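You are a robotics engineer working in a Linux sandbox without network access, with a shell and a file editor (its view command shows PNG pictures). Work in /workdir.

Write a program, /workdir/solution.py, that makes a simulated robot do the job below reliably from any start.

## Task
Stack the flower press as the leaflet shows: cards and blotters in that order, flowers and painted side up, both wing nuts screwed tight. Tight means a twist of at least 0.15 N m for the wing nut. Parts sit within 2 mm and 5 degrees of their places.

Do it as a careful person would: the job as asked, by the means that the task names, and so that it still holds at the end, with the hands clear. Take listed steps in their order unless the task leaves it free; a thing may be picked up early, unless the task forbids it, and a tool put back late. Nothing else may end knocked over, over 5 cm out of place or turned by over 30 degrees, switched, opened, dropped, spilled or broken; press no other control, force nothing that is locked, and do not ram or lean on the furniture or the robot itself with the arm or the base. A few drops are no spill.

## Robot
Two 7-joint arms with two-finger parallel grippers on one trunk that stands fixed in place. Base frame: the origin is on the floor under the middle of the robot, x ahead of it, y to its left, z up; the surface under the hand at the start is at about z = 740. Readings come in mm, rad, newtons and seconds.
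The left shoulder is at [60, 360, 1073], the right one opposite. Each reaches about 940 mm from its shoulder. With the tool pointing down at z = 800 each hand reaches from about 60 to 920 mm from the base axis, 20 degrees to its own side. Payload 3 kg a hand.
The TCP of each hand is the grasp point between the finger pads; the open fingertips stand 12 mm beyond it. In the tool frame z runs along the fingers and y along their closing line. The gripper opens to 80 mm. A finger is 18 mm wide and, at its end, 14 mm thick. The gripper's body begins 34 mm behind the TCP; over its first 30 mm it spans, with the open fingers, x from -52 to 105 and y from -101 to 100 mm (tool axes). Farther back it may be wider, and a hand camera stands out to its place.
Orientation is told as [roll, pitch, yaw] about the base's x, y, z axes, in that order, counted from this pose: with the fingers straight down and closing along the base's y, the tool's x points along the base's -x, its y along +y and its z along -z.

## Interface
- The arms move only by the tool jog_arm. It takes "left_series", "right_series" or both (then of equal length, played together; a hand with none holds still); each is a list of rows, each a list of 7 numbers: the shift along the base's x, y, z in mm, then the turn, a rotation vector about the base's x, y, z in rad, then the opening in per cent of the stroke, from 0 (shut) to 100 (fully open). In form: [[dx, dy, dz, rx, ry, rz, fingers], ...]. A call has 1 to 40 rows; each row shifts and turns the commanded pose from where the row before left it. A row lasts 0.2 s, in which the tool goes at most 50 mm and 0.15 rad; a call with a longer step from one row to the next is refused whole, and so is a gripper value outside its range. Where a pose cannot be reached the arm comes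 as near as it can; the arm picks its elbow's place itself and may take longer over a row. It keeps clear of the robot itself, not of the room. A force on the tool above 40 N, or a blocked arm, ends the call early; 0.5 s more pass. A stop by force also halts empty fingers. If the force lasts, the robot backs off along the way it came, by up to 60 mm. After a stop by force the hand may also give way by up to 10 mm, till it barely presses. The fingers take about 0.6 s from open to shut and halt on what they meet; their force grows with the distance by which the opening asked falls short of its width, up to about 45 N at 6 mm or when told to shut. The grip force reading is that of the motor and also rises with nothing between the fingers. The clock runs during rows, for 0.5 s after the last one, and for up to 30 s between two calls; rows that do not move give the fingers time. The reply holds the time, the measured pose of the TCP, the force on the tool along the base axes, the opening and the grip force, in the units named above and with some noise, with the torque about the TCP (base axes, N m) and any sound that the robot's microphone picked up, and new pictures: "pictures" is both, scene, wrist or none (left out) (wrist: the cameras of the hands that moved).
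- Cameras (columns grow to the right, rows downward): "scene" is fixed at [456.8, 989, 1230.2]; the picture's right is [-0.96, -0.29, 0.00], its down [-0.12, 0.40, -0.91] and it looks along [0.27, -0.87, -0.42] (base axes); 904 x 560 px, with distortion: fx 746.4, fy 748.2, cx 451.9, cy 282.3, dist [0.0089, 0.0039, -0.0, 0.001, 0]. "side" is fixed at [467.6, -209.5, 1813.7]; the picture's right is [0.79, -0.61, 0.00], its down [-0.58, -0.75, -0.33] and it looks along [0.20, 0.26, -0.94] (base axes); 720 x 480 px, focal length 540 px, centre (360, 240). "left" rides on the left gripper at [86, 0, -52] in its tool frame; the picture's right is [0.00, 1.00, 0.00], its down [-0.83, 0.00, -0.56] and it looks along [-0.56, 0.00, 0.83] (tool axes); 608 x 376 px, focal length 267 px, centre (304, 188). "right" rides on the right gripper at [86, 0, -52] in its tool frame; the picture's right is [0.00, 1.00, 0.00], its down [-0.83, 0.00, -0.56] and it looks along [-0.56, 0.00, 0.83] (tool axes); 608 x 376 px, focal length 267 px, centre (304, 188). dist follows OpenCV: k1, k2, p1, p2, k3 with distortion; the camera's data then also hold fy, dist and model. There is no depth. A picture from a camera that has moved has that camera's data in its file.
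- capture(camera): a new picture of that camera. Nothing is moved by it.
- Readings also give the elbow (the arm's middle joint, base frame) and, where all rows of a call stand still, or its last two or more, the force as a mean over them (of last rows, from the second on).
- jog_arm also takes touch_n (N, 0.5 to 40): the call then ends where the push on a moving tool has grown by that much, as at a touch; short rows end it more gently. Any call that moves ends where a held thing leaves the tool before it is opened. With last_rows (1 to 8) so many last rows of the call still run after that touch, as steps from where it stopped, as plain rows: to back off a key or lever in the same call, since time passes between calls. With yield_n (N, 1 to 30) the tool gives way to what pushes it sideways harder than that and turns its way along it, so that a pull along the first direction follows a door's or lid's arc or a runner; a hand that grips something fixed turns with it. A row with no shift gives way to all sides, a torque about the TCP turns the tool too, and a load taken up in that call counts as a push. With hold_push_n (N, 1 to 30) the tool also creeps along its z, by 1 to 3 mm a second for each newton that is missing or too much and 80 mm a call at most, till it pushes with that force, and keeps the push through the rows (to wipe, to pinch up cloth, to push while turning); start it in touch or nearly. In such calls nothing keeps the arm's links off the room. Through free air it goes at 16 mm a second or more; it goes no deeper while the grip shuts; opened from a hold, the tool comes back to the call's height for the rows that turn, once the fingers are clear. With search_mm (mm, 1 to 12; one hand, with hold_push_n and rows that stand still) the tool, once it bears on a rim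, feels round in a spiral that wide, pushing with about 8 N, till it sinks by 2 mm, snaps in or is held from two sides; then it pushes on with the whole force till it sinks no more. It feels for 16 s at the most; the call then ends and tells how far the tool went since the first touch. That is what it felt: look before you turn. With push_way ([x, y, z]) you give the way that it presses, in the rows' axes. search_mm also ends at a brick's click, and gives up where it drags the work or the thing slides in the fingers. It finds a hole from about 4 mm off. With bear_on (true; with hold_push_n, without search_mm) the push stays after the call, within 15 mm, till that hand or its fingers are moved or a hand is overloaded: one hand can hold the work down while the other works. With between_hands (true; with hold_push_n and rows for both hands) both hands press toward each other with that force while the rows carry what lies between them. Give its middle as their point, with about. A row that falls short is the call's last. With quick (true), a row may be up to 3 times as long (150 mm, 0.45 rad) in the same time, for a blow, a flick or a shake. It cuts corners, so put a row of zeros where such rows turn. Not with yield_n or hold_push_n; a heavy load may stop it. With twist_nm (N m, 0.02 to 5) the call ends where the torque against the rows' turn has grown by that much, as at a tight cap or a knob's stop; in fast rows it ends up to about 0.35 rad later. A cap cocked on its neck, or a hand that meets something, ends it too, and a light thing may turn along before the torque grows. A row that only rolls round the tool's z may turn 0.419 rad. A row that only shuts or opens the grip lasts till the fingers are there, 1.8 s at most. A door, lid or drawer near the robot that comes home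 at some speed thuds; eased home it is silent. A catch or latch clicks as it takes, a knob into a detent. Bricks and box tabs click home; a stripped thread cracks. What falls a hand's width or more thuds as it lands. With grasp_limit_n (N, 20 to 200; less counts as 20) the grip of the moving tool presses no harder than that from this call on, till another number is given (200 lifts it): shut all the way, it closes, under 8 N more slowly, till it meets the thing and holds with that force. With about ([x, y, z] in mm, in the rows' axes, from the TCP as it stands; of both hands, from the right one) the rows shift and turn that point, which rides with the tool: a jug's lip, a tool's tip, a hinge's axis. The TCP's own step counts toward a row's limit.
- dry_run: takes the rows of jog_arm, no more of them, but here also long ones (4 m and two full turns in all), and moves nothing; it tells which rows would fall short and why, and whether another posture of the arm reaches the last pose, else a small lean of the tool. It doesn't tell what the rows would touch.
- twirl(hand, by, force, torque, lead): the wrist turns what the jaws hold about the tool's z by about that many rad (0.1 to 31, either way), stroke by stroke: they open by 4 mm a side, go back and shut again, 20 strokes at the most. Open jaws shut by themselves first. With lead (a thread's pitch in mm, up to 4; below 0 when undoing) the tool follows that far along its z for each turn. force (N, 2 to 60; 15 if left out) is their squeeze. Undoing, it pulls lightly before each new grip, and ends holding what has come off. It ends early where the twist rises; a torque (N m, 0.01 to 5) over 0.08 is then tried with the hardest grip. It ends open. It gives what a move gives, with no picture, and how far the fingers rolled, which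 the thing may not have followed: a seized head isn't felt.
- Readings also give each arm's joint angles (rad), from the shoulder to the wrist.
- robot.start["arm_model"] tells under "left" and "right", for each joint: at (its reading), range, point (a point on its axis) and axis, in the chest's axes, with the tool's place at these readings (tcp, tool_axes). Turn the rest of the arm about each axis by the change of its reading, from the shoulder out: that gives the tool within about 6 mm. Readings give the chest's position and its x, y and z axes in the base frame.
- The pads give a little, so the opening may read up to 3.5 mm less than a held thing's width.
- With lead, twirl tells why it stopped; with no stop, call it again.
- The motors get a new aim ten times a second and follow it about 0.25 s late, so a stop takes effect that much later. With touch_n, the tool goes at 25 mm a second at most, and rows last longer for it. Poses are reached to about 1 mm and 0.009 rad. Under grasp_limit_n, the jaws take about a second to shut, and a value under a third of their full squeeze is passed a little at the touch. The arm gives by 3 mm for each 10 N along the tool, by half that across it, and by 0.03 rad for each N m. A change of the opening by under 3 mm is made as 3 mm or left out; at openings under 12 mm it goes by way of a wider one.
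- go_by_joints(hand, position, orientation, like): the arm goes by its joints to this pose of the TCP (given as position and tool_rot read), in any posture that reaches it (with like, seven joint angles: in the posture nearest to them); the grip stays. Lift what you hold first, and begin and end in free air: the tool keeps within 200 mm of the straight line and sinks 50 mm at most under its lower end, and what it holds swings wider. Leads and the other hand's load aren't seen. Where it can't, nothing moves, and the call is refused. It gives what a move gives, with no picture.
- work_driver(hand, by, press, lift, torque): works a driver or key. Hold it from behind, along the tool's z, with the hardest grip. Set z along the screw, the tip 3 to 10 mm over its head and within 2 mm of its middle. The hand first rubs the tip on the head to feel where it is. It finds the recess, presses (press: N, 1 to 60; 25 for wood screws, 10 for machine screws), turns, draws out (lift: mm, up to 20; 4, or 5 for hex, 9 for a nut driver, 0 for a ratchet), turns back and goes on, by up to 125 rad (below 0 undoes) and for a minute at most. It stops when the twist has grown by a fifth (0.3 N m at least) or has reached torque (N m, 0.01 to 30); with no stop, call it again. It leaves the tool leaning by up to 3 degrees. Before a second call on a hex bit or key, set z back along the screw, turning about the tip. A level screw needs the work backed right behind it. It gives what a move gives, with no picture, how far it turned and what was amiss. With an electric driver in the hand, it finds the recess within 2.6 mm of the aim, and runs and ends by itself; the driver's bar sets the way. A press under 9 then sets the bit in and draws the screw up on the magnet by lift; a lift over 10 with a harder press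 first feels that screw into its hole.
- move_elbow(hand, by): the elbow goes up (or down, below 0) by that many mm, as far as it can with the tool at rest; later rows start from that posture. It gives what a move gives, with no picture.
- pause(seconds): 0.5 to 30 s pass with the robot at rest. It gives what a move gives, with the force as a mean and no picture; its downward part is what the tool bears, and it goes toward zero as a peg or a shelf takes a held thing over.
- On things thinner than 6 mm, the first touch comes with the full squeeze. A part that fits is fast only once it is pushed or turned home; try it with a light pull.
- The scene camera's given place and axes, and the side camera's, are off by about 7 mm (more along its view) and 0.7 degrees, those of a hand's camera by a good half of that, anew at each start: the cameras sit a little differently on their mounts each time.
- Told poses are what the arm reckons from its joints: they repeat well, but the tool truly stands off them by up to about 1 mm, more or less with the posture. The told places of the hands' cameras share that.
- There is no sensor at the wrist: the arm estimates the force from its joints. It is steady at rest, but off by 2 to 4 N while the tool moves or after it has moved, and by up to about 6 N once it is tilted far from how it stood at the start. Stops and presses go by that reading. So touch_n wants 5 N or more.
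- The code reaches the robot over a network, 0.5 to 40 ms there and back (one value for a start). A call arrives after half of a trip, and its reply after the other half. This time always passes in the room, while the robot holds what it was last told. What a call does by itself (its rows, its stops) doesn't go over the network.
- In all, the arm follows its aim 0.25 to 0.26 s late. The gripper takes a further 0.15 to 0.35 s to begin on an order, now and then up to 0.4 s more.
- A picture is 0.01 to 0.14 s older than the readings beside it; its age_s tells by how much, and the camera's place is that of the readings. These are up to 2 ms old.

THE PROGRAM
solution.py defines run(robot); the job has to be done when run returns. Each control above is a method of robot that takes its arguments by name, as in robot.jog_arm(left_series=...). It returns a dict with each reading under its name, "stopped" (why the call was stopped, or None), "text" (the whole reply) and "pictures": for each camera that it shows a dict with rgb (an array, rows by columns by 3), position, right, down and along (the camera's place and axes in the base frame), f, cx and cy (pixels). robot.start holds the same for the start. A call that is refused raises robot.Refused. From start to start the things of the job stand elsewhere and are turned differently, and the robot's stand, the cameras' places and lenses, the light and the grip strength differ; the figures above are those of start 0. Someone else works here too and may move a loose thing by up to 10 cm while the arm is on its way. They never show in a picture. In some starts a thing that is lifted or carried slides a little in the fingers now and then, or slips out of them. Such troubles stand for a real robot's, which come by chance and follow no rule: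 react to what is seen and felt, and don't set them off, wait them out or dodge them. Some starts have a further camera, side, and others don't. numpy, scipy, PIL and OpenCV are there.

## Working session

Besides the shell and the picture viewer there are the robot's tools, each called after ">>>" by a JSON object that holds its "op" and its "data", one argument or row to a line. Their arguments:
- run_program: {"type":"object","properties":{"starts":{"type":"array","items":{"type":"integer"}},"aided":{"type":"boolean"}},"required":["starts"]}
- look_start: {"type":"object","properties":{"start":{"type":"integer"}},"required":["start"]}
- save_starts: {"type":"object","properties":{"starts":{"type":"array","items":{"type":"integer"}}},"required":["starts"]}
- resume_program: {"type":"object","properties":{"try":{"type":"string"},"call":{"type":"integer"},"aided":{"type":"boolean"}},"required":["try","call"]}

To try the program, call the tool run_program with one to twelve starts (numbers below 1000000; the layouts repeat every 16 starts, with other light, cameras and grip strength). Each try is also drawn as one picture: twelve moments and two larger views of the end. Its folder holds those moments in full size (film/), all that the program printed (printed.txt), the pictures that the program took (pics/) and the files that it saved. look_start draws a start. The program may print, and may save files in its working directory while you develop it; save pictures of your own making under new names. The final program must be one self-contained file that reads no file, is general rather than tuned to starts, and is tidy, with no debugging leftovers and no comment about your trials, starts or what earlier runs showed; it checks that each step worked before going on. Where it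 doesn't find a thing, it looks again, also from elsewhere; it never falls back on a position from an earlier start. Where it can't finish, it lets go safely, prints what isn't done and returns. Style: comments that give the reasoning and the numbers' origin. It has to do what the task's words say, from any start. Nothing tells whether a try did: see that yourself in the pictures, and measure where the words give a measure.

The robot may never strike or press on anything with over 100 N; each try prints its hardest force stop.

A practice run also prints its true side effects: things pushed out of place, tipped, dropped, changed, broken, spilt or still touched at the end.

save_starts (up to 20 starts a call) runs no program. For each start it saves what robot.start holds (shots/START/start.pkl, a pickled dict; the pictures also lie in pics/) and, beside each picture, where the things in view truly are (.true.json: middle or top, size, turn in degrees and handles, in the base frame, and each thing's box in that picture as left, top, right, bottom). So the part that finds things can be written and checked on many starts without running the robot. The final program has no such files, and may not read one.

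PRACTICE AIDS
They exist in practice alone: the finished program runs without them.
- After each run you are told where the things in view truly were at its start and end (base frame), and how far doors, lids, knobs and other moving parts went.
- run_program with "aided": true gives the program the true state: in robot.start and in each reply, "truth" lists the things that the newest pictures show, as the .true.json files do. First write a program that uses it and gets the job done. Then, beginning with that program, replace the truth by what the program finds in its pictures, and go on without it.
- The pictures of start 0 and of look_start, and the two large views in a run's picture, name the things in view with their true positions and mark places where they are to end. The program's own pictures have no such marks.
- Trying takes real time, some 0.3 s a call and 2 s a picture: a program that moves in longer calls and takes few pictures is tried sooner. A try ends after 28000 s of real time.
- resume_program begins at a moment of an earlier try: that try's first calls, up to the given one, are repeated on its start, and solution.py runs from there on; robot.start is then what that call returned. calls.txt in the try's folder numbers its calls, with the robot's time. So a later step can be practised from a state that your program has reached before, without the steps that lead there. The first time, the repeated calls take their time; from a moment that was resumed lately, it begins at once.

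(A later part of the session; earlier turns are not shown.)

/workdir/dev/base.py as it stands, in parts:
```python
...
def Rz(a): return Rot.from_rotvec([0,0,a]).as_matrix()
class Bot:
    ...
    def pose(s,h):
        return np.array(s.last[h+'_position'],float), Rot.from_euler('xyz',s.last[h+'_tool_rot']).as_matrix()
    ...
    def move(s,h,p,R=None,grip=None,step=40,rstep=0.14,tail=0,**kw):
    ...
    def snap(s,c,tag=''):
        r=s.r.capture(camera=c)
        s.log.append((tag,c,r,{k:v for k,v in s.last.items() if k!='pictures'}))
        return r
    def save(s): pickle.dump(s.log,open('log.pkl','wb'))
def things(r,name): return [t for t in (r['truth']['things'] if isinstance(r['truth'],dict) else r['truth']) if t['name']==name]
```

View /tmp/a.png

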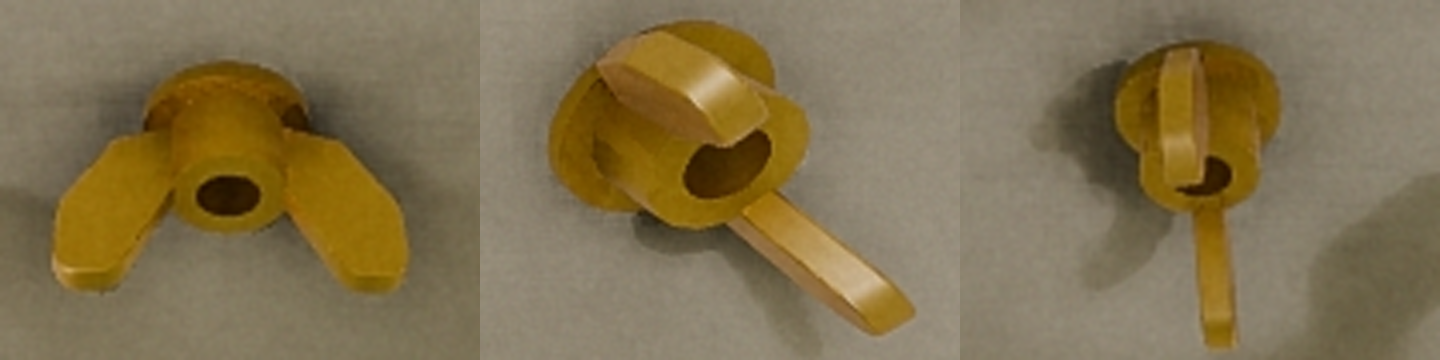

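>>> {"op": "resume_program", "data": {
  "try": "runs/005_start1",
  "call": 114,
  "aided": true
}}

```text
start 1: the program ran to its end; ended at 188 s after 17 calls; force stops 0; side effects: fp nut1 is still touched; picture: runs/006_start1/film.png
truly, at the start (base frame, mm): press base middle [572.0, 36.0, 768.0], turned 58.0 degrees; press card middle [511.0, 277.0, 756.0], turned -97.0 degrees; pansy blotter middle [659.0, -284.0, 755.0], turned -91.0 degrees; press card middle [597.0, 269.0, 756.0], turned -96.0 degrees; fern blotter middle [487.0, -276.0, 755.0], turned -92.0 degrees; press card middle [682.0, 260.0, 756.0], turned -95.0 degrees; daisy blotter middle [573.0, -280.0, 755.0], turned -94.0 degrees; press card middle [768.0, 252.0, 756.0], turned -94.0 degrees; top board middle [745.0, -288.0, 759.0], turned -93.0 degrees; wing nut middle [659.0, -126.0, 750.0], turned 10.0 degrees; wing nut middle [734.0, -1.0, 750.0], turned -102.0 degrees; drying rest middle [616.0, -282.0, 747.0], turned -93.0 degrees; drying rest middle [640.0, 265.0, 747.0], turned -96.0 degrees
truly, at the end (base frame, mm): press base middle [559.0, -20.0, 768.0], turned 90.0 degrees; press card middle [559.0, -20.0, 754.0], turned -90.0 degrees; pansy blotter middle [559.0, -19.0, 757.0], turned -90.0 degrees; press card middle [560.0, -20.0, 761.0], turned -90.0 degrees; fern blotter middle [560.0, -20.0, 764.0], turned -90.0 degrees; press card middle [559.0, -19.0, 767.0], turned -90.0 degrees; daisy blotter middle [563.0, -244.0, 755.0], turned -94.0 degrees; press card middle [559.0, -20.0, 771.0], turned -90.0 degrees; top board middle [560.0, -20.0, 778.0], turned -90.0 degrees; wing nut middle [659.0, -126.0, 750.0], turned 10.0 degrees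; wing nut middle [560.0, 59.0, 807.0], turned -91.0 degrees; drying rest middle [616.0, -282.0, 747.0], turned -93.0 degrees; drying rest middle [640.0, 265.0, 747.0], turned -96.0 degrees; leaflet middle [946.0, 13.0, 873.0], turned -97.0 degrees
nut held t=181.0 left [734.1, -0.5, 756.9] [0.002, 0.0, -1.782] F [0.2, 0.9, 0.5] T [-0.03, 0.0, 0.01] w 11.2 g 29.3 stop None
lifted t=182.8 left [734.4, -0.6, 830.1] [0.002, 0.0, -1.782] F [-0.9, 1.3, -1.5] T [-0.17, -0.19, -0.09] w 11.2 g 28.8 stop None
[{'name': 'wing nut', 'centre': [659.0, -126.0, 750.0], 'size': [34.0, 18.0, 20.0], 'yaw': 10.0, 'tilt': 0, 'foot_top_z': [740.0, 760.0]}, {'name': 'wing nut', 'centre': [734.0, -1.0, 823.0], 'size': [34.0, 18.0, 20.0], 'yaw': -102.0, 'tilt': 0, 'foot_top_z': [813.0, 833.0]}]
above t=184.7 left [559.6, 60.2, 830.2] [-0.004, 0.0, -1.574] F [0.0, 1.5, -1.3] T [-0.07, 0.02, -0.12] w 11.2 g 29.2 stop None
[{'name': 'wing nut', 'centre': [659.0, -126.0, 750.0], 'size': [34.0, 18.0, 20.0], 'yaw': 10.0, 'tilt': 0, 'foot_top_z': [740.0, 760.0]}, {'name': 'wing nut', 'centre': [560.0, 60.0, 823.0], 'size': [34.0, 18.0, 20.0], 'yaw': -91.0, 'tilt': 0, 'foot_top_z': [813.0, 833.0]}]
above t=186.1 left [559.8, 59.8, 818.1] [-0.004, 0.0, -1.574] F [-1.3, 2.3, -1.3] T [-0.28, -0.17, 0.05] w 11.2 g 28.5 stop None
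[{'name': 'wing nut', 'centre': [659.0, -126.0, 750.0], 'size': [34.0, 18.0, 20.0], 'yaw': 10.0, 'tilt': 0, 'foot_top_z': [740.0, 760.0]}, {'name': 'wing nut', 'centre': [560.0, 60.0, 811.0], 'size': [34.0, 18.0, 20.0], 'yaw': -91.0, 'tilt': 0, 'foot_top_z': [801.0, 821.0]}]
touch t=187.9 left [560.0, 59.8, 813.9] [-0.004, 0.0, -1.574] F [-0.8, 2.0, -1.7] T [-0.22, -0.2, 0.12] w 11.2 g 29.0 stop stopped in row 7 (left hand): the force on the tool changed by as much as was asked; the commanded pose now lies on the row's line, as far along as the tool got
[{'name': 'wing nut', 'centre': [659.0, -126.0, 750.0], 'size': [34.0, 18.0, 20.0], 'yaw': 10.0, 'tilt': 0, 'foot_top_z': [740.0, 760.0]}, {'name': 'wing nut', 'centre': [560.0, 59.0, 807.0], 'size': [34.0, 18.0, 20.0], 'yaw': -91.0, 'tilt': 0, 'foot_top_z': [797.0, 817.0]}]
```

```bash
cd /workdir; tail -4 runs/006_start1/calls.txt; cat > dev/e4.py <<'E'
def rep(b,h,tag):
    l=b.last; r=b.r.pause(seconds=0.5) if 'truth' not in l else l
    t=r['truth']['things'] if isinstance(r['truth'],dict) else r['truth']
    print(tag,'t=%.1f'%l['time_s'],l[h+'_position'],l[h+'_tool_rot'],'F',l[h+'_contact_force'],'T',l[h+'_wrist_torque'],'w',l[h+'_grip_width'],'g',l[h+'_grasp_force'],'|',l['stopped'],[(x['name'][-4:],x['centre'],x['yaw'],x['tilt']) for x in t if x['name'] in('press base','wing nut','top board') and abs(x['centre'][0]-560)<60], l['text'].split(']]')[-1])
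def roll(b,h,ang,step=0.14,dz=0,**kw):
    n=int(np.ceil(abs(ang)/step))
    b.last=b.r.jog_arm(**{h+'_series':[[0,0,dz/n,0,0,ang/n,b.grip[h]]]*n},**kw); b.cmd[h]=b.pose(h)
def run(robot):
    b=Bot(robot); b.grip={'left':0.,'right':85.}; h='left'
    roll(b,h,2.6,hold_push_n=4); rep(b,h,'back')
    for k in range(7):
        roll(b,h,-0.7,hold_push_n=4); rep(b,h,'on')
    b.snap(h)
    b.last=robot.twirl(hand=h,by=6.3,lead=1.0,force=20,torque=0.2); print(b.last['text']); rep(b,h,'twirl')
    b.snap(h)
E
cat dev/base.py dev/e4.py > solution.py
```

```text
128 186.1 s capture
129 187.9 s jog_arm
130 188.0 s capture
131 188.0 s capture
```

>>> {"op": "resume_program", "data": {
  "try": "runs/006_start1",
  "call": 131,
  "aided": true
}}

```text
start 1: the program ran to its end; ended at 220 s after 11 calls; force stops 0; side effects: fp nut1 is still touched; picture: runs/007_start1/film.png
truly, at the start (base frame, mm): press base middle [572.0, 36.0, 768.0], turned 58.0 degrees; press card middle [511.0, 277.0, 756.0], turned -97.0 degrees; pansy blotter middle [659.0, -284.0, 755.0], turned -91.0 degrees; press card middle [597.0, 269.0, 756.0], turned -96.0 degrees; fern blotter middle [487.0, -276.0, 755.0], turned -92.0 degrees; press card middle [682.0, 260.0, 756.0], turned -95.0 degrees; daisy blotter middle [573.0, -280.0, 755.0], turned -94.0 degrees; press card middle [768.0, 252.0, 756.0], turned -94.0 degrees; top board middle [745.0, -288.0, 759.0], turned -93.0 degrees; wing nut middle [659.0, -126.0, 750.0], turned 10.0 degrees; wing nut middle [734.0, -1.0, 750.0], turned -102.0 degrees; drying rest middle [616.0, -282.0, 747.0], turned -93.0 degrees; drying rest middle [640.0, 265.0, 747.0], turned -96.0 degrees
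truly, at the end (base frame, mm): press base middle [560.0, -19.0, 768.0], turned 90.0 degrees; press card middle [559.0, -20.0, 754.0], turned -90.0 degrees; pansy blotter middle [559.0, -19.0, 757.0], turned -90.0 degrees; press card middle [560.0, -20.0, 761.0], turned -90.0 degrees; fern blotter middle [560.0, -20.0, 764.0], turned -90.0 degrees; press card middle [559.0, -19.0, 767.0], turned -90.0 degrees; daisy blotter middle [563.0, -244.0, 755.0], turned -94.0 degrees; press card middle [559.0, -20.0, 771.0], turned -90.0 degrees; top board middle [559.0, -20.0, 778.0], turned -90.0 degrees; wing nut middle [659.0, -126.0, 750.0], turned 10.0 degrees; wing nut middle [563.0, 53.0, 798.0], turned 109.0 degrees; drying rest middle [616.0, -282.0, 747.0], turned -93.0 degrees; drying rest middle [640.0, 265.0, 747.0], turned -96.0 degrees; leaflet middle [946.0, 13.0, 873.0], turned -97.0 degrees
], -90.0, 0), (' nut', [561.0, 60.0, 807.0], -22.0, 0)] 
on t=196.9 [560.5, 59.8, 813.7] [0.0, -0.003, -1.068] F [1.0, -0.5, 2.5] T [-0.24, 0.11, -0.05] w 11.2 g 29.0 | None [('base', [560.0, -20.0, 768.0], 90.0, 0), ('oard', [560.0, -20.0, 778.0], -90.0, 0), (' nut', [561.0, 59.0, 807.0], -62.0, 0)] 
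on t=198.5 [560.2, 59.8, 813.7] [0.003, -0.002, -1.772] F [-1.2, 0.1, 3.4] T [-0.22, -0.11, -0.01] w 11.2 g 29.0 | None [('base', [560.0, -20.0, 768.0], 90.0, 0), ('oard', [560.0, -20.0, 778.0], -90.0, 0), (' nut', [560.0, 59.0, 807.0], -102.0, 1)] 
on t=200.0 [560.3, 59.7, 813.7] [0.002, 0.004, -2.47] F [0.5, 2.0, 3.6] T [0.0, 0.12, -0.18] w 11.2 g 29.1 | None [('base', [560.0, -20.0, 768.0], 90.0, 0), ('oard', [560.0, -20.0, 778.0], -90.0, 0), (' nut', [560.0, 59.0, 807.0], -142.0, 1)] 
on t=201.5 [560.3, 59.8, 813.7] [0.005, -0.002, 3.11] F [-1.3, 0.8, 4.4] T [-0.27, -0.14, -0.05] w 11.2 g 28.7 | None [('base', [560.0, -20.0, 768.0], 90.0, 0), ('oard', [560.0, -20.0, 778.0], -90.0, 0), (' nut', [560.0, 60.0, 807.0], 178.0, 1)] 
on t=203.0 [560.1, 59.5, 813.6] [-0.002, 0.002, 2.414] F [-1.9, -0.3, 4.8] T [0.06, -0.16, -0.09] w 11.2 g 29.0 | None [('base', [560.0, -20.0, 768.0], 90.0, 0), ('oard', [560.0, -20.0, 778.0], -90.0, 0), (' nut', [560.0, 60.0, 807.0], 138.0, 0)] 
time_s: 220.2
left_position: [561.1, 58.5, 815.7]
left_tool_rot: [-0.003, 0.002, -1.244]
left_contact_force: [0.1, 0.5, -0.7]
left_mean force: [0.48, 0.23, 0.97]
left_wrist_torque: [-0.01, -0.05, -0.04]
left_grip_width: 2.9
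left_grasp_force: 20.5
left_joint angles: [0.513, 0.513, 0.028, 2.08, -0.023, 0.552, -0.688]
left_elbow: [256.9, 247.1, 1308.2]
right_position: [540.1, -251.0, 900.7]
right_tool_rot: [-0.002, -0.002, 1.573]
right_contact_force: [0.4, -2.1, -1.3]
right_mean force: [0.41, -1.92, -1.3]
right_wrist_torque: [0.19, 0.03, -0.02]
right_grip_width: 67.7
right_grasp_force: 0.1
right_joint angles: [0.265, 0.115, -0.042, 2.424, 0.01, 0.599, -1.358]
right_elbow: [174.9, -332.1, 1377.0]
chest position: [0.1, -0.1, 1072.9]
chest axes: [[1.0, 0.0, 0.0], [0.0, 1.0, 0.0], [0.0, 0.0, 1.0]]
fingers rolled: 0.524
strokes: 1
stopped: the grip shut on nothing
twirl t=220.2 [561.1, 58.5, 815.7] [-0.003, 0.002, -1.244] F [0.1, 0.5, -0.7] T [-0.01, -0.05, -0.04] w 2.9 g 20.5 | the grip shut on nothing [('base', [560.0, -19.0, 768.0], 90.0, 0), ('oard', [559.0, -20.0, 778.0], -90.0, 0), (' nut', [563.0, 53.0, 798.0], 109.0, 67)] 
fingers rolled: 0.524
strokes: 1
stopped: the grip shut on nothing
```

```bash
cd /workdir; ls runs/006_start1/pics/*.png runs/007_start1/pics/*.png; python3 - <<'E'
import cv2,numpy as np,glob
fs=sorted(glob.glob('runs/006_start1/pics/*left.png'))[-5:]+sorted(glob.glob('runs/007_start1/pics/*left.png'))[-2:-1]
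cr=[cv2.resize(cv2.imread(f)[190:376,204:404],(500,465),interpolation=cv2.INTER_CUBIC) for f in fs]
cv2.imwrite('/tmp/a.png',np.vstack([np.hstack(cr[:3]),np.hstack(cr[3:])]))
E
```

```text
runs/006_start1/pics/145_left.png
runs/006_start1/pics/147_left.png
runs/006_start1/pics/150_left.png
runs/006_start1/pics/152_left.png
runs/006_start1/pics/154_left.png
runs/006_start1/pics/156_left.png
runs/006_start1/pics/158_left.png
runs/006_start1/pics/159_scene.png
runs/007_start1/pics/161_scene.png
runs/007_start1/pics/171_left.png
runs/007_start1/pics/174_left.png
```

View /tmp/a.png

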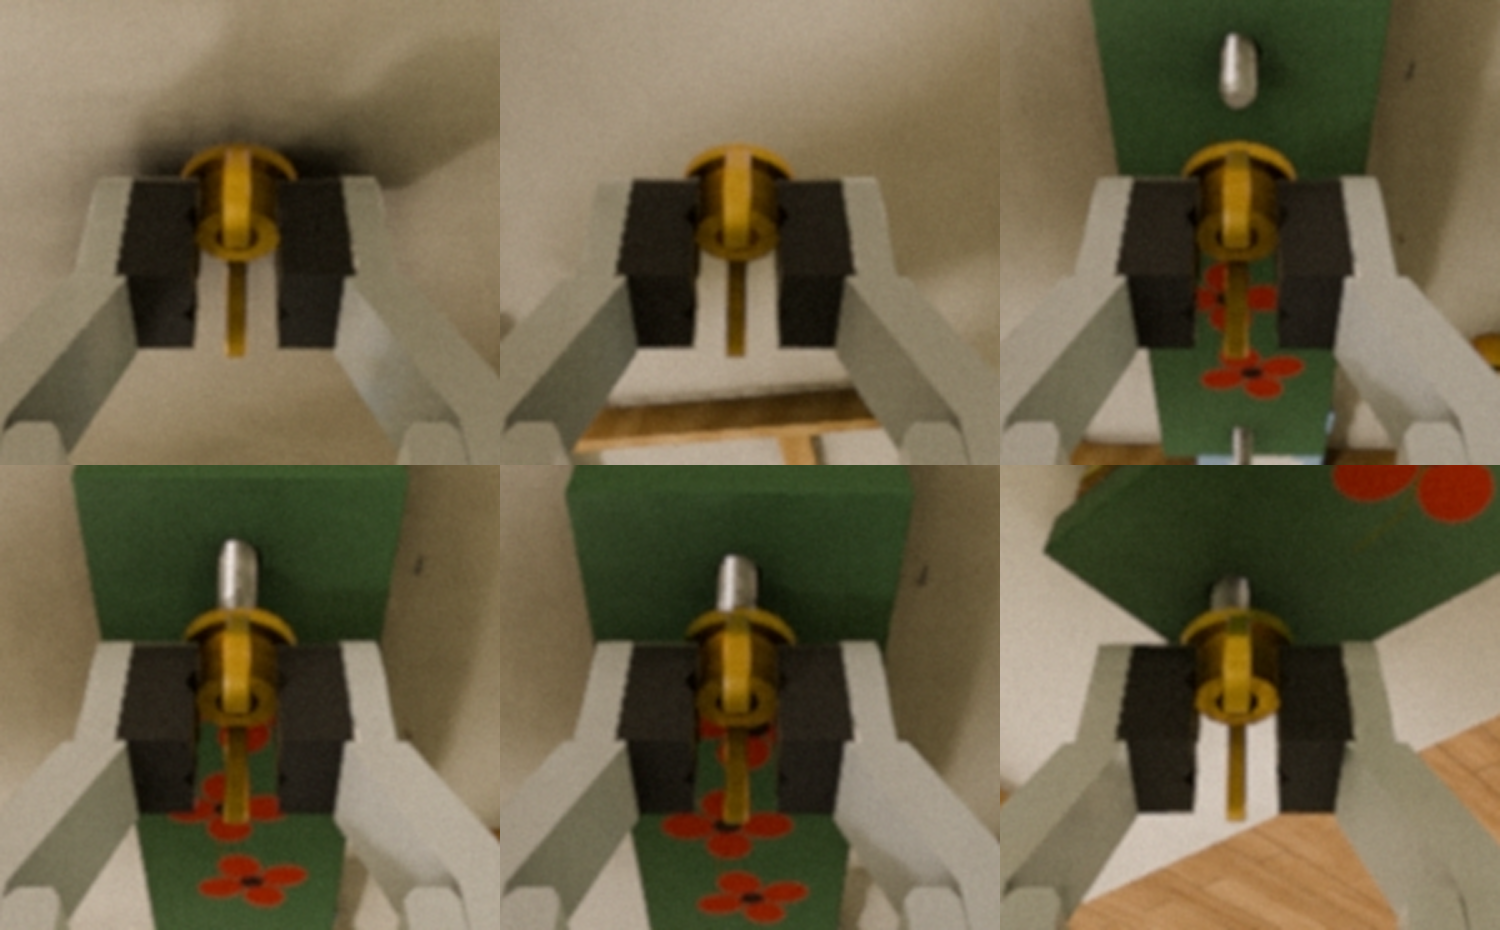

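```bash
cd /workdir; cat > dev/e5.py <<'E'
def run(robot):
    b=Bot(robot); st=robot.start
    base=things(st,'press base')[0]; cards=sorted(things(st,'press card'),key=lambda t:t['centre'][0])
    b.move('right',[500,-200,1050],Rz(0),tail=2); b.move('left',[500,300,1050],Rz(0),tail=2)
    b.snap('left','over'); b.snap('right','over')
    for h,t,s in(('left',cards[1],1),('right',things(st,'daisy blotter')[0],-1)):
        c=np.array(t['centre']); y0=np.radians(t['yaw']+(0 if s>0 else 180))
        for dy,z in((s*np.pi/2,880),(s*np.pi,830),(s*np.pi/2,800),(0,830),(0,790)):
            b.move(h,[c[0],c[1],z],Rz(y0+dy),tail=2); b.snap(h,'sheet')
        b.move(h,[c[0],c[1],880]); b.move(h,[520,s*380,950],Rz(-s*np.pi/2))
    h='left'; by=np.radians(base['yaw']); by=(by+np.pi)%np.pi-np.pi; bc=np.array(base['centre']); u=np.array([np.cos(by),np.sin(by),0]); bc[2]=0
    for off,z,dy in((0,860,0),(0,820,0),(156,820,0),(-78,820,0),(-78,820,np.pi/2),(-78,830,-np.pi/3)):
        b.move(h,bc+off*u+[0,0,z],Rz(by+dy),tail=2); b.snap(h,'base')
    n=min(things(st,'wing nut'),key=lambda t:t['centre'][0]); ny=np.radians(n['yaw']); ny=(ny+np.pi-.5)%np.pi-np.pi+.5; n=np.array(n['centre']); n[2]=0
    for off,z,dy in((75,820,0),(30,800,0),(0,790,0),(0,790,0.8)):
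        b.move(h,n+Rz(ny+dy)@[off,0,z],Rz(ny+dy),tail=2); b.snap(h,'nut')
    b.save()
E
cat dev/base.py dev/e5.py > solution.py
```

```text
(no output)
```

>>> {"op": "run_program", "data": {
  "starts": [0,1,6,8],
  "aided": true
}}

```text
start 0: the program ran to its end; ended at 61 s after 48 calls; force stops 0; side effects: none; picture: runs/008_start0/film.png
truly, at the start (base frame, mm): press base middle [632.0, 134.0, 768.0], turned -67.0 degrees; press card middle [595.0, 379.0, 756.0], turned -79.0 degrees; pansy blotter middle [713.0, -140.0, 755.0], turned -84.0 degrees; press card middle [679.0, 398.0, 756.0], turned -78.0 degrees; fern blotter middle [541.0, -152.0, 755.0], turned -85.0 degrees; press card middle [763.0, 416.0, 756.0], turned -77.0 degrees; daisy blotter middle [627.0, -146.0, 755.0], turned -87.0 degrees; press card middle [847.0, 435.0, 756.0], turned -76.0 degrees; top board middle [799.0, -134.0, 759.0], turned -86.0 degrees; wing nut middle [737.0, 39.0, 750.0], turned 9.0 degrees; wing nut middle [788.0, 105.0, 750.0], turned -30.0 degrees; drying rest middle [670.0, -143.0, 747.0], turned -86.0 degrees; drying rest middle [721.0, 407.0, 747.0], turned -77.0 degrees
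truly, at the end (base frame, mm): press base middle [632.0, 134.0, 768.0], turned -67.0 degrees; press card middle [595.0, 379.0, 756.0], turned -79.0 degrees; pansy blotter middle [713.0, -140.0, 755.0], turned -84.0 degrees; press card middle [679.0, 398.0, 756.0], turned -78.0 degrees; fern blotter middle [541.0, -152.0, 755.0], turned -85.0 degrees; press card middle [763.0, 416.0, 756.0], turned -77.0 degrees; daisy blotter middle [627.0, -146.0, 755.0], turned -87.0 degrees; press card middle [847.0, 435.0, 756.0], turned -76.0 degrees; top board middle [799.0, -134.0, 759.0], turned -86.0 degrees; wing nut middle [737.0, 39.0, 750.0], turned 9.0 degrees; wing nut middle [788.0, 105.0, 750.0], turned -30.0 degrees; drying rest middle [670.0, -143.0, 747.0], turned -86.0 degrees; leaflet middle [1050.0, 37.0, 873.0], turned -89.0 degrees; drying rest middle [721.0, 407.0, 747.0], turned -77.0 degrees

start 1: the program ran to its end; ended at 60 s after 48 calls; force stops 0; side effects: none; picture: runs/008_start1/film.png
truly, at the start (base frame, mm): press base middle [572.0, 36.0, 768.0], turned 58.0 degrees; press card middle [511.0, 277.0, 756.0], turned -97.0 degrees; pansy blotter middle [659.0, -284.0, 755.0], turned -91.0 degrees; press card middle [597.0, 269.0, 756.0], turned -96.0 degrees; fern blotter middle [487.0, -276.0, 755.0], turned -92.0 degrees; press card middle [682.0, 260.0, 756.0], turned -95.0 degrees; daisy blotter middle [573.0, -280.0, 755.0], turned -94.0 degrees; press card middle [768.0, 252.0, 756.0], turned -94.0 degrees; top board middle [745.0, -288.0, 759.0], turned -93.0 degrees; wing nut middle [659.0, -126.0, 750.0], turned 10.0 degrees; wing nut middle [734.0, -1.0, 750.0], turned -102.0 degrees; drying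 rest middle [616.0, -282.0, 747.0], turned -93.0 degrees; drying rest middle [640.0, 265.0, 747.0], turned -96.0 degrees
truly, at the end (base frame, mm): press base middle [572.0, 36.0, 768.0], turned 58.0 degrees; press card middle [511.0, 277.0, 756.0], turned -97.0 degrees; pansy blotter middle [659.0, -284.0, 755.0], turned -91.0 degrees; press card middle [597.0, 269.0, 756.0], turned -96.0 degrees; fern blotter middle [487.0, -276.0, 755.0], turned -92.0 degrees; press card middle [682.0, 260.0, 756.0], turned -95.0 degrees; daisy blotter middle [573.0, -280.0, 755.0], turned -94.0 degrees; press card middle [768.0, 252.0, 756.0], turned -94.0 degrees; top board middle [745.0, -288.0, 759.0], turned -93.0 degrees; wing nut middle [659.0, -126.0, 750.0], turned 10.0 degrees; wing nut middle [734.0, -1.0, 750.0], turned -102.0 degrees; drying rest middle [616.0, -282.0, 747.0], turned -93.0 degrees; drying rest middle [640.0, 265.0, 747.0], turned -96.0 degrees; leaflet middle [946.0, 13.0, 873.0], turned -97.0 degrees

start 6: the program ran to its end; ended at 59 s after 48 calls; force stops 0; side effects: none; picture: runs/008_start6/film.png
truly, at the start (base frame, mm): press base middle [556.0, 189.0, 768.0], turned -78.0 degrees; press card middle [530.0, 418.0, 756.0], turned -81.0 degrees; pansy blotter middle [766.0, -108.0, 755.0], turned -90.0 degrees; press card middle [615.0, 433.0, 756.0], turned -80.0 degrees; fern blotter middle [594.0, -103.0, 755.0], turned -91.0 degrees; press card middle [699.0, 449.0, 756.0], turned -79.0 degrees; daisy blotter middle [680.0, -106.0, 755.0], turned -93.0 degrees; press card middle [784.0, 465.0, 756.0], turned -78.0 degrees; top board middle [852.0, -111.0, 759.0], turned -92.0 degrees; wing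 nut middle [702.0, 295.0, 750.0], turned -141.0 degrees; wing nut middle [693.0, 159.0, 750.0], turned -120.0 degrees; drying rest middle [657.0, 441.0, 747.0], turned -79.0 degrees; drying rest middle [723.0, -107.0, 747.0], turned -92.0 degrees
truly, at the end (base frame, mm): press base middle [556.0, 189.0, 768.0], turned -78.0 degrees; press card middle [530.0, 418.0, 756.0], turned -81.0 degrees; pansy blotter middle [766.0, -108.0, 755.0], turned -90.0 degrees; press card middle [615.0, 433.0, 756.0], turned -80.0 degrees; fern blotter middle [594.0, -103.0, 755.0], turned -91.0 degrees; press card middle [699.0, 449.0, 756.0], turned -79.0 degrees; daisy blotter middle [680.0, -106.0, 755.0], turned -93.0 degrees; press card middle [784.0, 465.0, 756.0], turned -78.0 degrees; top board middle [852.0, -111.0, 759.0], turned -92.0 degrees; wing nut middle [702.0, 295.0, 750.0], turned -141.0 degrees; wing nut middle [693.0, 159.0, 750.0], turned -120.0 degrees; drying rest middle [723.0, -107.0, 747.0], turned -92.0 degrees; drying rest middle [657.0, 441.0, 747.0], turned -79.0 degrees; leaflet middle [1022.0, 207.0, 873.0], turned -89.0 degrees

start 8: the program ran to its end; ended at 59 s after 48 calls; force stops 0; side effects: none; picture: runs/008_start8/film.png
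truly, at the start (base frame, mm): press base middle [605.0, 64.0, 768.0], turned -104.0 degrees; press card middle [565.0, 361.0, 756.0], turned -76.0 degrees; pansy blotter middle [677.0, -192.0, 755.0], turned -79.0 degrees; press card middle [647.0, 384.0, 756.0], turned -75.0 degrees; fern blotter middle [507.0, -220.0, 755.0], turned -80.0 degrees; press card middle [730.0, 408.0, 756.0], turned -74.0 degrees; daisy blotter middle [592.0, -206.0, 755.0], turned -82.0 degrees; press card middle [813.0, 431.0, 756.0], turned -73.0 degrees; top board middle [761.0, -178.0, 759.0], turned -81.0 degrees; wing nut middle [821.0, 149.0, 750.0], turned 150.0 degrees; wing nut middle [614.0, 221.0, 750.0], turned -68.0 degrees; drying rest middle [634.0, -199.0, 747.0], turned -81.0 degrees; drying rest middle [689.0, 396.0, 747.0], turned -74.0 degrees
truly, at the end (base frame, mm): press base middle [605.0, 64.0, 768.0], turned -104.0 degrees; press card middle [565.0, 361.0, 756.0], turned -76.0 degrees; pansy blotter middle [677.0, -192.0, 755.0], turned -79.0 degrees; press card middle [647.0, 384.0, 756.0], turned -75.0 degrees; fern blotter middle [507.0, -220.0, 755.0], turned -80.0 degrees; press card middle [730.0, 408.0, 756.0], turned -74.0 degrees; daisy blotter middle [592.0, -206.0, 755.0], turned -82.0 degrees; press card middle [813.0, 431.0, 756.0], turned -73.0 degrees; top board middle [761.0, -178.0, 759.0], turned -81.0 degrees; wing nut middle [821.0, 149.0, 750.0], turned 150.0 degrees; wing nut middle [614.0, 221.0, 750.0], turned -68.0 degrees; drying rest middle [689.0, 396.0, 747.0], turned -74.0 degrees; drying rest middle [634.0, -199.0, 747.0], turned -81.0 degrees; leaflet middle [1018.0, 20.0, 873.0], turned -95.0 degrees
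```

```bash
cd /workdir; cat > dev/fit0.py <<'E'
import numpy as np, cv2, pickle, sys
from scipy.spatial.transform import Rotation as Rot
from scipy.optimize import least_squares
np.set_printoptions(precision=2,suppress=True,linewidth=160)
R0=np.diag([-1.,1,-1])
a=np.arcsin(0.5625); MR=np.array([[0,1,0],[-np.cos(a),0,-np.sin(a)],[-np.sin(a),0,np.cos(a)]]).T; MP=np.array([86,0,-52.])
class V:
    def __init__(s,p,d,h,mode):
        s.img=cv2.GaussianBlur(p['rgb'].astype(np.float32),(0,0),0.7); s.f=p['f']; s.c=np.array([p['cx']-.5,p['cy']-.5])
        Rt=Rot.from_euler('xyz',d[h+'_tool_rot']).as_matrix()@R0
        Rc=Rot.from_matrix(np.array([p['right'],p['down'],p['along']]).T).as_matrix()
        s.R0=Rt@MR if mode&1 else Rc
        s.p0=d[h+'_position']+s.R0@MR.T@MP if mode&2 else np.array(p['position'],float)
    def proj(s,P,m):
        Rt=s.R0@MR.T
        R=Rt@Rot.from_rotvec(np.radians(m[3:6])).as_matrix()@MR; p=s.p0+Rt@m[:3]
        q=(P-p)@R; return q[:,:2]/np.maximum(q[:,2:],1)*s.f*(1+m[6]/100)+s.c
def samp(img,uv): return cv2.remap(img,uv[...,0].astype(np.float32),uv[...,1].astype(np.float32),cv2.INTER_LINEAR,borderMode=cv2.BORDER_REPLICATE)
def edges(v,uv,t,reach):
    n=np.c_[t[:,1],-t[:,0]]; s=np.arange(-reach-1,reach+1.01,.5)
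    pr=sum(samp(v.img,uv[:,None]+n[:,None]*s[None,:,None]+k*t[:,None]) for k in(-1,0,1))/3
    g=np.linalg.norm(pr[:,2:]-pr[:,:-2],axis=2); s=s[1:-1]
    i=np.clip((g*np.exp(-.5*(s/reach)**2)).argmax(1),1,len(s)-2); r=np.arange(len(i))
    a,b,c=g[r,i-1],g[r,i],g[r,i+1]; off=s[i]+.25*np.clip((a-c)/np.minimum(a-2*b+c,-1e-3),-2,2)
    ok=(b>4)&(uv[:,0]>3)&(uv[:,0]<604)&(uv[:,1]>3)&(uv[:,1]<372)
    return uv+n*off[:,None],n,ok
def sheet(o,g,cam,th):
    x,y,yaw,z=o; L,W,H,r=g
    R=Rot.from_rotvec([0,0,np.radians(yaw)]).as_matrix(); c=R.T@(cam-[x,y,z]); P=[];T=[];K=[]
    for s in(1,-1):
        for u in np.linspace(-90,90,25): P.append([u,s*W,-th*(c[1]*s>27)]); T.append([1,0,0]); K.append(0)
        for u in np.linspace(-22,22,8): P.append([s*L,u,-th*(c[0]*s>97)]); T.append([0,1,0]); K.append(1)
        for a in np.arange(24)*np.pi/12:
            d=np.array([np.cos(a),np.sin(a)]); e=np.array([s*H,0])-c[:2]
            if d@e/c[2]*th>0.15: continue
            P.append([s*H+r*d[0],r*d[1],0]); T.append([-d[1],d[0],0]); K.append(2)
    return np.array(P)@R.T+[x,y,z],np.array(T)@R.T,np.array(K)
def solve(run,h,mode,free_g,free_f=False,draw=False):
    log=pickle.load(open(f'runs/{run}/log.pkl','rb'))
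    L=[l for l in log if l[1]==h and l[0] in('sheet',)]
    vs=[V(l[2]['pictures'][h],l[3],h,mode) for l in L]
    T=L[0][2]['truth']; T=T['things'] if isinstance(T,dict) else T
    c0=np.array(L[0][3][h+'_position'][:2]); t=min([t for t in T if 'card' in t['name'] or 'blot' in t['name']],key=lambda t:np.linalg.norm(t['centre'][:2]-c0))
    th=t['size'][2]
    x0=np.r_[np.zeros(7),t['centre'][:2],t['yaw'],754+th,97,27,78,4.]
    sig=np.r_[3,3,3,.4,.4,.4,2 if free_f else 1e-3,1e3,1e3,1e3,3,[3 if free_g else 1e-3]*2,3 if free_g else 1e-3,1]
    x=x0.copy()
    for reach in(16,12,8,5,3,2,2):
        obs=[]
        for v in vs:
            P,Tn,K=sheet(x[7:11],x[11:],v.p0,th); uv=v.proj(P,x); t2=v.proj(P+.1*Tn,x)-uv; t2/=np.linalg.norm(t2,axis=1)[:,None]+1e-9
            q,n,ok=edges(v,uv,t2,reach); 
            ok&=~((uv[:,1]>250)&(abs(uv[:,0]-304)>70))
            if reach>6: ok&=K<2
            Pl,_,_=sheet([0,0,0,0],x[11:],Rot.from_rotvec([0,0,-np.radians(x[9])]).apply(v.p0-[x[7],x[8],x[10]]),th)
            obs.append((q,n,ok,K,x[7:11].copy(),Pl,x[11:].copy()))
        def res(x,split=False):
            out=[]
            for v,(q,n,ok,K,o,Pl,g) in zip(vs,obs):
                P=Pl.copy(); d=x[11:]-g
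                P[K==0,1]+=np.sign(P[K==0,1])*d[1]; P[K==1,0]+=np.sign(P[K==1,0])*d[0]
                s=np.sign(P[K==2,0]); P[K==2,0]-=s*g[2]; P[K==2,:2]*=x[14]/g[3]; P[K==2,0]+=s*x[13]
                P=Rot.from_rotvec([0,0,np.radians(x[9])]).apply(P)+[x[7],x[8],x[10]]
                out.append((((v.proj(P,x)-q)*n).sum(1))[ok])
            return out if split else np.concatenate(out+[(x-x0)/sig*.3])
        x=least_squares(res,x,loss='soft_l1',f_scale=max(.4,reach/6)).x
    r=res(x,True)
    print(run[4:],h[0],mode,'mount',x[:7],'obj',x[7:11]-x0[7:11],'geo',x[11:],'mad',np.array([np.median(abs(k)) for k in r]))
    return x
if __name__=='__main__':
  for run in('008_start0','008_start1','008_start6','008_start8'):
    for h in('left','right'):
        for mode in(0,2,3): solve(run,h,mode,True)
E
python3 dev/fit0.py
```

```text
start0 l 0 mount [ 3.59 -2.41  1.71 -0.03 -0.13  0.51  0.  ] obj [ 1.36 -0.48 -0.61 -1.18] geo [97.27 26.97 82.46  3.69] mad [0.1  0.24 0.29 0.3  0.15]
start0 l 2 mount [ 3.99 -2.89  1.44  0.04 -0.18  0.11  0.  ] obj [ 0.54 -1.2  -0.21  0.25] geo [97.01 26.89 81.91  3.38] mad [0.12 0.27 0.17 0.28 0.18]
start0 l 3 mount [ 4.02 -3.15  0.91 -0.07 -0.18  0.1   0.  ] obj [ 0.44 -1.28 -0.16  0.82] geo [96.98 26.87 82.16  3.64] mad [0.13 0.22 0.23 0.26 0.15]
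start0 r 0 mount [-1.81  0.75 -4.67 -0.18  0.11 -0.05 -0.  ] obj [-1.26 -0.89  0.24  0.75] geo [96.96 26.93 82.27  3.64] mad [0.13 0.19 0.31 0.18 0.2 ]
start0 r 2 mount [-1.51  0.59 -1.59 -0.27  0.17 -0.04 -0.  ] obj [-0.01 -0.12  0.23 -2.51] geo [96.94 26.97 82.15  3.65] mad [0.16 0.19 0.34 0.15 0.17]
start0 r 3 mount [-1.53  0.49 -2.7  -0.32  0.17 -0.07  0.  ] obj [-0.12 -0.2   0.3  -1.26] geo [96.85 26.94 82.06  3.64] mad [0.21 0.19 0.36 0.13 0.16]
start1 l 0 mount [-1.5   1.68 -1.41 -0.04 -0.28 -0.08 -0.  ] obj [-0.62 -0.86 -0.23 -1.36] geo [96.95 27.03 82.56  3.58] mad [0.23 0.25 0.36 0.28 0.33]
start1 l 2 mount [-1.29  1.66 -2.26 -0.11 -0.3  -0.07 -0.  ] obj [-0.17 -0.09 -0.26  0.43] geo [96.83 26.97 82.41  3.54] mad [0.17 0.22 0.38 0.37 0.33]
start1 l 3 mount [-0.99  1.67 -4.96 -0.11 -0.32 -0.06 -0.  ] obj [-0.2  -0.23 -0.32  2.91] geo [96.98 27.04 82.44  3.43] mad [0.18 0.22 0.34 0.39 0.31]
start1 r 0 mount [ 3.53  0.16 -0.38 -0.39  0.26  0.06  0.  ] obj [ 0.71  0.71  0.36 -2.86] geo [96.65 26.91 81.92  3.58] mad [0.17 0.23 0.38 0.24 0.25]
start1 r 2 mount [ 4.5  -0.37 -2.69 -0.45  0.24 -0.18 -0.  ] obj [ 0.13 -0.35  0.6  -0.94] geo [96.96 27.   81.88  3.23] mad [0.26 0.19 0.42 0.29 0.29]
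start1 r 3 mount [ 4.61 -0.3  -1.16 -0.52  0.23 -0.06 -0.  ] obj [ 0.12 -0.44  0.44 -2.51] geo [97.02 27.02 82.24  3.48] mad [0.18 0.19 0.4  0.26 0.25]
start6 l 0 mount [ 1.04 -3.38 -0.72 -0.01  0.44  0.25 -0.  ] obj [ 0.98 -0.47 -0.36 -3.86] geo [96.7  26.94 78.66  0.3 ] mad [0.62 0.36 0.17 0.5  0.49]
start6 l 2 mount [ 1.26 -4.24 -1.93 -0.16  0.38 -0.06  0.  ] obj [ 0.16 -0.22 -0.04 -2.11] geo [96.73 26.97 81.85  3.35] mad [0.39 0.25 0.24 0.21 0.2 ]
start6 l 3 mount [ 1.3  -4.53 -2.43 -0.2   0.33 -0.17  0.  ] obj [ 0.   -0.22  0.13 -1.46] geo [96.68 26.94 82.07  3.54] mad [0.44 0.2  0.16 0.2  0.23]
start6 r 0 mount [ 1.52 -1.51 -1.54 -0.03  0.05 -0.4  -0.  ] obj [-0.49  0.11  0.58  1.82] geo [96.84 26.84 82.13  3.71] mad [0.14 0.16 0.32 0.2  0.19]
start6 r 2 mount [ 2.17  0.04 -2.59  0.19  0.08  0.27 -0.  ] obj [ 0.39 -0.12 -0.06  2.39] geo [97.1  26.96 82.43  3.72] mad [0.18 0.15 0.21 0.25 0.12]
start6 r 3 mount [ 2.2   0.16 -3.57  0.26  0.1   0.22 -0.  ] obj [ 0.2  -0.08  0.06  3.37] geo [97.09 26.95 82.46  3.73] mad [0.2  0.2  0.33 0.35 0.17]
start8 l 0 mount [-4.7   1.34  0.24 -0.75 -0.2   0.13 -0.  ] obj [-0.36  0.53  0.12 -0.66] geo [97.13 27.02 82.37  3.54] mad [0.22 0.27 0.32 0.35 0.24]
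start8 l 2 mount [-4.22  1.52  1.17 -0.63 -0.39  0.08  0.  ] obj [-0.01 -0.46  0.18  0.33] geo [96.56 26.81 82.06  3.61] mad [0.21 0.34 0.24 0.34 0.32]
start8 l 3 mount [-4.26  1.58  1.96 -0.6  -0.37  0.06 -0.  ] obj [ 0.04 -0.42  0.24 -0.5 ] geo [96.57 26.82 82.06  3.62] mad [0.21 0.36 0.23 0.34 0.31]
start8 r 0 mount [ 2.14 -1.09  1.35  0.43 -0.68  0.44  0.  ] obj [-0.38 -1.75 -0.24 -9.26] geo [96.79 26.93 82.14  3.62] mad [0.22 0.19 0.41 0.25 0.27]
start8 r 2 mount [ 2.67 -1.71  0.67  0.29 -0.71  0.23  0.  ] obj [-0.7  -0.33 -0.06 -8.43] geo [96.83 26.92 82.22  3.62] mad [0.17 0.19 0.4  0.2  0.19]
start8 r 3 mount [ 2.68 -1.7   0.26  0.3  -0.66  0.24 -0.  ] obj [-0.71 -0.23 -0.03 -8.22] geo [96.93 26.95 82.34  3.63] mad [0.18 0.2  0.41 0.24 0.21]
```

```bash
cd /workdir; cat > dev/nutlib.py <<'E'
def rep(b,h,tag):
    l=b.last
    t=l['truth']['things'] if isinstance(l['truth'],dict) else l['truth']
    f=lambda v:','.join(str(x) for x in v)
    print(tag,'t=%.0f'%l['time_s'],f(l[h+'_position']),l[h+'_tool_rot'][2],'F',f(l[h+'_contact_force']),'Tz',l[h+'_wrist_torque'][2],'w',l[h+'_grip_width'],'g',l[h+'_grasp_force'],'|',(l['stopped'] or '')[:70],' '.join('%s %s y%d t%d'%(x['name'][-4:],f([int(c) for c in x['centre']]),x['yaw'],x['tilt']) for x in t if x['name'] in('press base','wing nut') and abs(x['centre'][0]-560)<60), l['text'].split(']]')[-1].replace('\n',';'))
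def roll(b,h,ang,step=0.14,dz=0,**kw):
    n=int(np.ceil(abs(ang)/step))
    b.last=b.r.jog_arm(**{h+'_series':[[0,0,dz/n,0,0,ang/n,b.grip[h]]]*n},**kw); b.cmd[h]=b.pose(h)
E
cat > dev/e4.py <<'E'
def run(robot):
    b=Bot(robot); b.grip={'left':0.,'right':85.}; h='left'
    for y in(60.3,60.8,61.3,61.8):
        b.move(h,[559.7,y,817],tail=1); b.move(h,[559.7,y,803],step=1,touch_n=5); rep(b,h,'touch')
        roll(b,h,0.001,step=0.0002,hold_push_n=5); rep(b,h,'push')
        if b.last['left_position'][2]<812.5: break
    roll(b,h,2.6,hold_push_n=4); rep(b,h,'back')
    for k in range(7):
        roll(b,h,-0.7,hold_push_n=4); rep(b,h,'on')
    b.move(h,b.cmd[h][0]+[0,0,3],step=1,tail=2,touch_n=8); rep(b,h,'pull')
E
cat dev/base.py dev/nutlib.py dev/e4.py > solution.py
```

```text
(no output)
```

>>> {"op": "resume_program", "data": {
  "try": "runs/006_start1",
  "call": 131,
  "aided": true
}}

```text
start 1: the program ran to its end; ended at 212 s after 15 calls; force stops 0; side effects: fp nut1 is still touched; picture: runs/009_start1/film.png
truly, at the start (base frame, mm): press base middle [572.0, 36.0, 768.0], turned 58.0 degrees; press card middle [511.0, 277.0, 756.0], turned -97.0 degrees; pansy blotter middle [659.0, -284.0, 755.0], turned -91.0 degrees; press card middle [597.0, 269.0, 756.0], turned -96.0 degrees; fern blotter middle [487.0, -276.0, 755.0], turned -92.0 degrees; press card middle [682.0, 260.0, 756.0], turned -95.0 degrees; daisy blotter middle [573.0, -280.0, 755.0], turned -94.0 degrees; press card middle [768.0, 252.0, 756.0], turned -94.0 degrees; top board middle [745.0, -288.0, 759.0], turned -93.0 degrees; wing nut middle [659.0, -126.0, 750.0], turned 10.0 degrees; wing nut middle [734.0, -1.0, 750.0], turned -102.0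 degrees; drying rest middle [616.0, -282.0, 747.0], turned -93.0 degrees; drying rest middle [640.0, 265.0, 747.0], turned -96.0 degrees
truly, at the end (base frame, mm): press base middle [631.0, 100.0, 769.0], turned -152.0 degrees; press card middle [632.0, 100.0, 755.0], turned 28.0 degrees; pansy blotter middle [631.0, 100.0, 758.0], turned 28.0 degrees; press card middle [631.0, 101.0, 761.0], turned 28.0 degrees; fern blotter middle [631.0, 102.0, 765.0], turned 28.0 degrees; press card middle [631.0, 100.0, 768.0], turned 28.0 degrees; daisy blotter middle [563.0, -244.0, 755.0], turned -94.0 degrees; press card middle [632.0, 100.0, 772.0], turned 28.0 degrees; top board middle [632.0, 101.0, 779.0], turned 28.0 degrees; wing nut middle [659.0, -126.0, 750.0], turned 10.0 degrees; wing nut middle [559.0, 61.0, 803.0], turned 116.0 degrees; drying rest middle [616.0, -282.0, 747.0], turned -93.0 degrees; drying rest middle [640.0, 265.0, 747.0], turned -96.0 degrees; leaflet middle [946.0, 13.0, 873.0], turned -97.0 degrees
touch t=191 559.6,60.3,813.8 -1.575 F -1.2,1.7,-0.9 Tz -0.12 w 11.2 g 29.3 | stopped in row 6 (left hand): the force on the tool changed by as much base 559,-20,768 y90 t0  nut 560,60,807 y-91 t0 ;stopped in row 6 (left hand): the force on the tool changed by as much as was asked; the commanded pose now lies on the row's line, as far along as the tool got
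push t=192 559.8,60.3,813.8 -1.576 F -2.4,1.3,4.8 Tz -0.12 w 11.2 g 29.3 |  base 560,-20,768 y90 t0  nut 560,60,807 y-91 t0 
touch t=194 559.6,61.6,813.4 -1.575 F -0.2,2.3,0.0 Tz -0.01 w 11.2 g 29.1 | stopped in row 4 (left hand): the force on the tool changed by as much base 560,-20,768 y90 t0  nut 560,61,807 y-91 t0 ;stopped in row 4 (left hand): the force on the tool changed by as much as was asked; the commanded pose now lies on the row's line, as far along as the tool got
push t=196 560.0,61.7,810.5 -1.575 F 0.3,1.8,-0.4 Tz 0.05 w 11.2 g 29.3 |  base 560,-21,768 y90 t0  nut 560,61,804 y-91 t0 
back t=200 559.3,61.6,809.2 1.028 F -0.1,0.6,2.0 Tz -0.31 w 10.8 g 27.6 |   nut 559,61,803 y35 t0 
on t=202 559.4,61.5,809.0 0.338 F -0.3,0.4,4.9 Tz 0.03 w 10.8 g 27.3 |   nut 559,61,803 y-3 t0 
on t=203 559.4,61.4,808.9 -0.363 F 0.5,1.0,2.8 Tz -0.06 w 10.8 g 26.9 |   nut 559,61,803 y-44 t0 
on t=205 559.3,61.4,808.8 -1.061 F -0.8,0.6,3.5 Tz 0.04 w 10.8 g 26.6 |   nut 559,61,802 y-84 t0 
on t=206 559.2,61.4,808.7 -1.77 F -0.3,-0.1,2.2 Tz -0.01 w 10.8 g 27.4 |   nut 559,61,802 y-124 t0 
on t=208 559.4,61.5,808.8 -2.468 F 0.8,1.2,4.1 Tz 0.01 w 10.8 g 26.9 |   nut 559,61,802 y-164 t0 
on t=209 559.4,61.6,808.7 3.117 F -1.0,0.7,4.3 Tz -0.07 w 10.8 g 27.3 |   nut 559,61,802 y156 t0 
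on t=211 559.5,61.6,808.6 2.417 F -0.4,1.3,3.9 Tz 0.11 w 10.8 g 27.2 |   nut 559,61,802 y116 t0 
pull t=212 558.9,61.6,809.7 2.416 F -1.1,0.5,-2.0 Tz -0.09 w 10.8 g 26.8 |   nut 559,61,803 y116 t0
```

```bash
cd /workdir; head -12 runs/009_start1/printed.txt; tail -1 runs/009_start1/calls.txt
```

```text
touch t=191 559.6,60.3,813.8 -1.575 F -1.2,1.7,-0.9 Tz -0.12 w 11.2 g 29.3 | stopped in row 6 (left hand): the force on the tool changed by as much base 559,-20,768 y90 t0  nut 560,60,807 y-91 t0 ;stopped in row 6 (left hand): the force on the tool changed by as much as was asked; the commanded pose now lies on the row's line, as far along as the tool got
push t=192 559.8,60.3,813.8 -1.576 F -2.4,1.3,4.8 Tz -0.12 w 11.2 g 29.3 |  base 560,-20,768 y90 t0  nut 560,60,807 y-91 t0 
touch t=194 559.6,61.6,813.4 -1.575 F -0.2,2.3,0.0 Tz -0.01 w 11.2 g 29.1 | stopped in row 4 (left hand): the force on the tool changed by as much base 560,-20,768 y90 t0  nut 560,61,807 y-91 t0 ;stopped in row 4 (left hand): the force on the tool changed by as much as was asked; the commanded pose now lies on the row's line, as far along as the tool got
push t=196 560.0,61.7,810.5 -1.575 F 0.3,1.8,-0.4 Tz 0.05 w 11.2 g 29.3 |  base 560,-21,768 y90 t0  nut 560,61,804 y-91 t0 
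back t=200 559.3,61.6,809.2 1.028 F -0.1,0.6,2.0 Tz -0.31 w 10.8 g 27.6 |   nut 559,61,803 y35 t0 
on t=202 559.4,61.5,809.0 0.338 F -0.3,0.4,4.9 Tz 0.03 w 10.8 g 27.3 |   nut 559,61,803 y-3 t0 
on t=203 559.4,61.4,808.9 -0.363 F 0.5,1.0,2.8 Tz -0.06 w 10.8 g 26.9 |   nut 559,61,803 y-44 t0 
on t=205 559.3,61.4,808.8 -1.061 F -0.8,0.6,3.5 Tz 0.04 w 10.8 g 26.6 |   nut 559,61,802 y-84 t0 
on t=206 559.2,61.4,808.7 -1.77 F -0.3,-0.1,2.2 Tz -0.01 w 10.8 g 27.4 |   nut 559,61,802 y-124 t0 
on t=208 559.4,61.5,808.8 -2.468 F 0.8,1.2,4.1 Tz 0.01 w 10.8 g 26.9 |   nut 559,61,802 y-164 t0 
on t=209 559.4,61.6,808.7 3.117 F -1.0,0.7,4.3 Tz -0.07 w 10.8 g 27.3 |   nut 559,61,802 y156 t0 
on t=211 559.5,61.6,808.6 2.417 F -0.4,1.3,3.9 Tz 0.11 w 10.8 g 27.2 |   nut 559,61,802 y116 t0 
146 212.5 s jog_arm
```

```bash
cd /workdir; sed -i "s/l\['text'\].split(']]')\[-1\].replace('\\\\n',';'))/' '.join(x for x in l['text'].split(']]')[-1].split('\\\\n') if not x.startswith('stopped'))[:200])/" dev/nutlib.py; sed -i "s/(l\['stopped'\] or '')\[:70\]/(l['stopped'] or '').split('): ')[-1][:50]/" dev/nutlib.py; cat > dev/e4.py <<'E'
def run(robot):
    b=Bot(robot); b.grip={'left':0.,'right':85.}; h='left'
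    b.move(h,[559.7,61.9,817],tail=1); b.move(h,[559.7,61.9,803],step=1,touch_n=5); rep(b,h,'touch')
    roll(b,h,-0.001,step=0.0002,hold_push_n=5); rep(b,h,'push')
    roll(b,h,-1.57,step=0.2,hold_push_n=4); rep(b,h,'on')
    z=b.cmd[h][0][2]
    for k in range(26):
        b.move(h,b.cmd[h][0],grip=60,tail=1)
        b.move(h,[559.7,61.9,z],Rz(-1.57),rstep=.4); b.move(h,[559.7,61.9,z],Rz(0),rstep=.4)
        b.move(h,b.cmd[h][0],grip=0,grasp_limit_n=30); 
        roll(b,h,-np.pi,step=0.3,dz=-0.5,twist_nm=0.25); rep(b,h,'on%d'%k)
        z-=.5
        if b.last['stopped'] or not any(x['name']=='press base' and abs(x['yaw']-90)<5 for x in things(b.snap(h) if k>16 else {'truth':[{'name':'press base','yaw':90}]},'press base')): break
E
cat dev/base.py dev/nutlib.py dev/e4.py > solution.py
```

```text
(no output)
```

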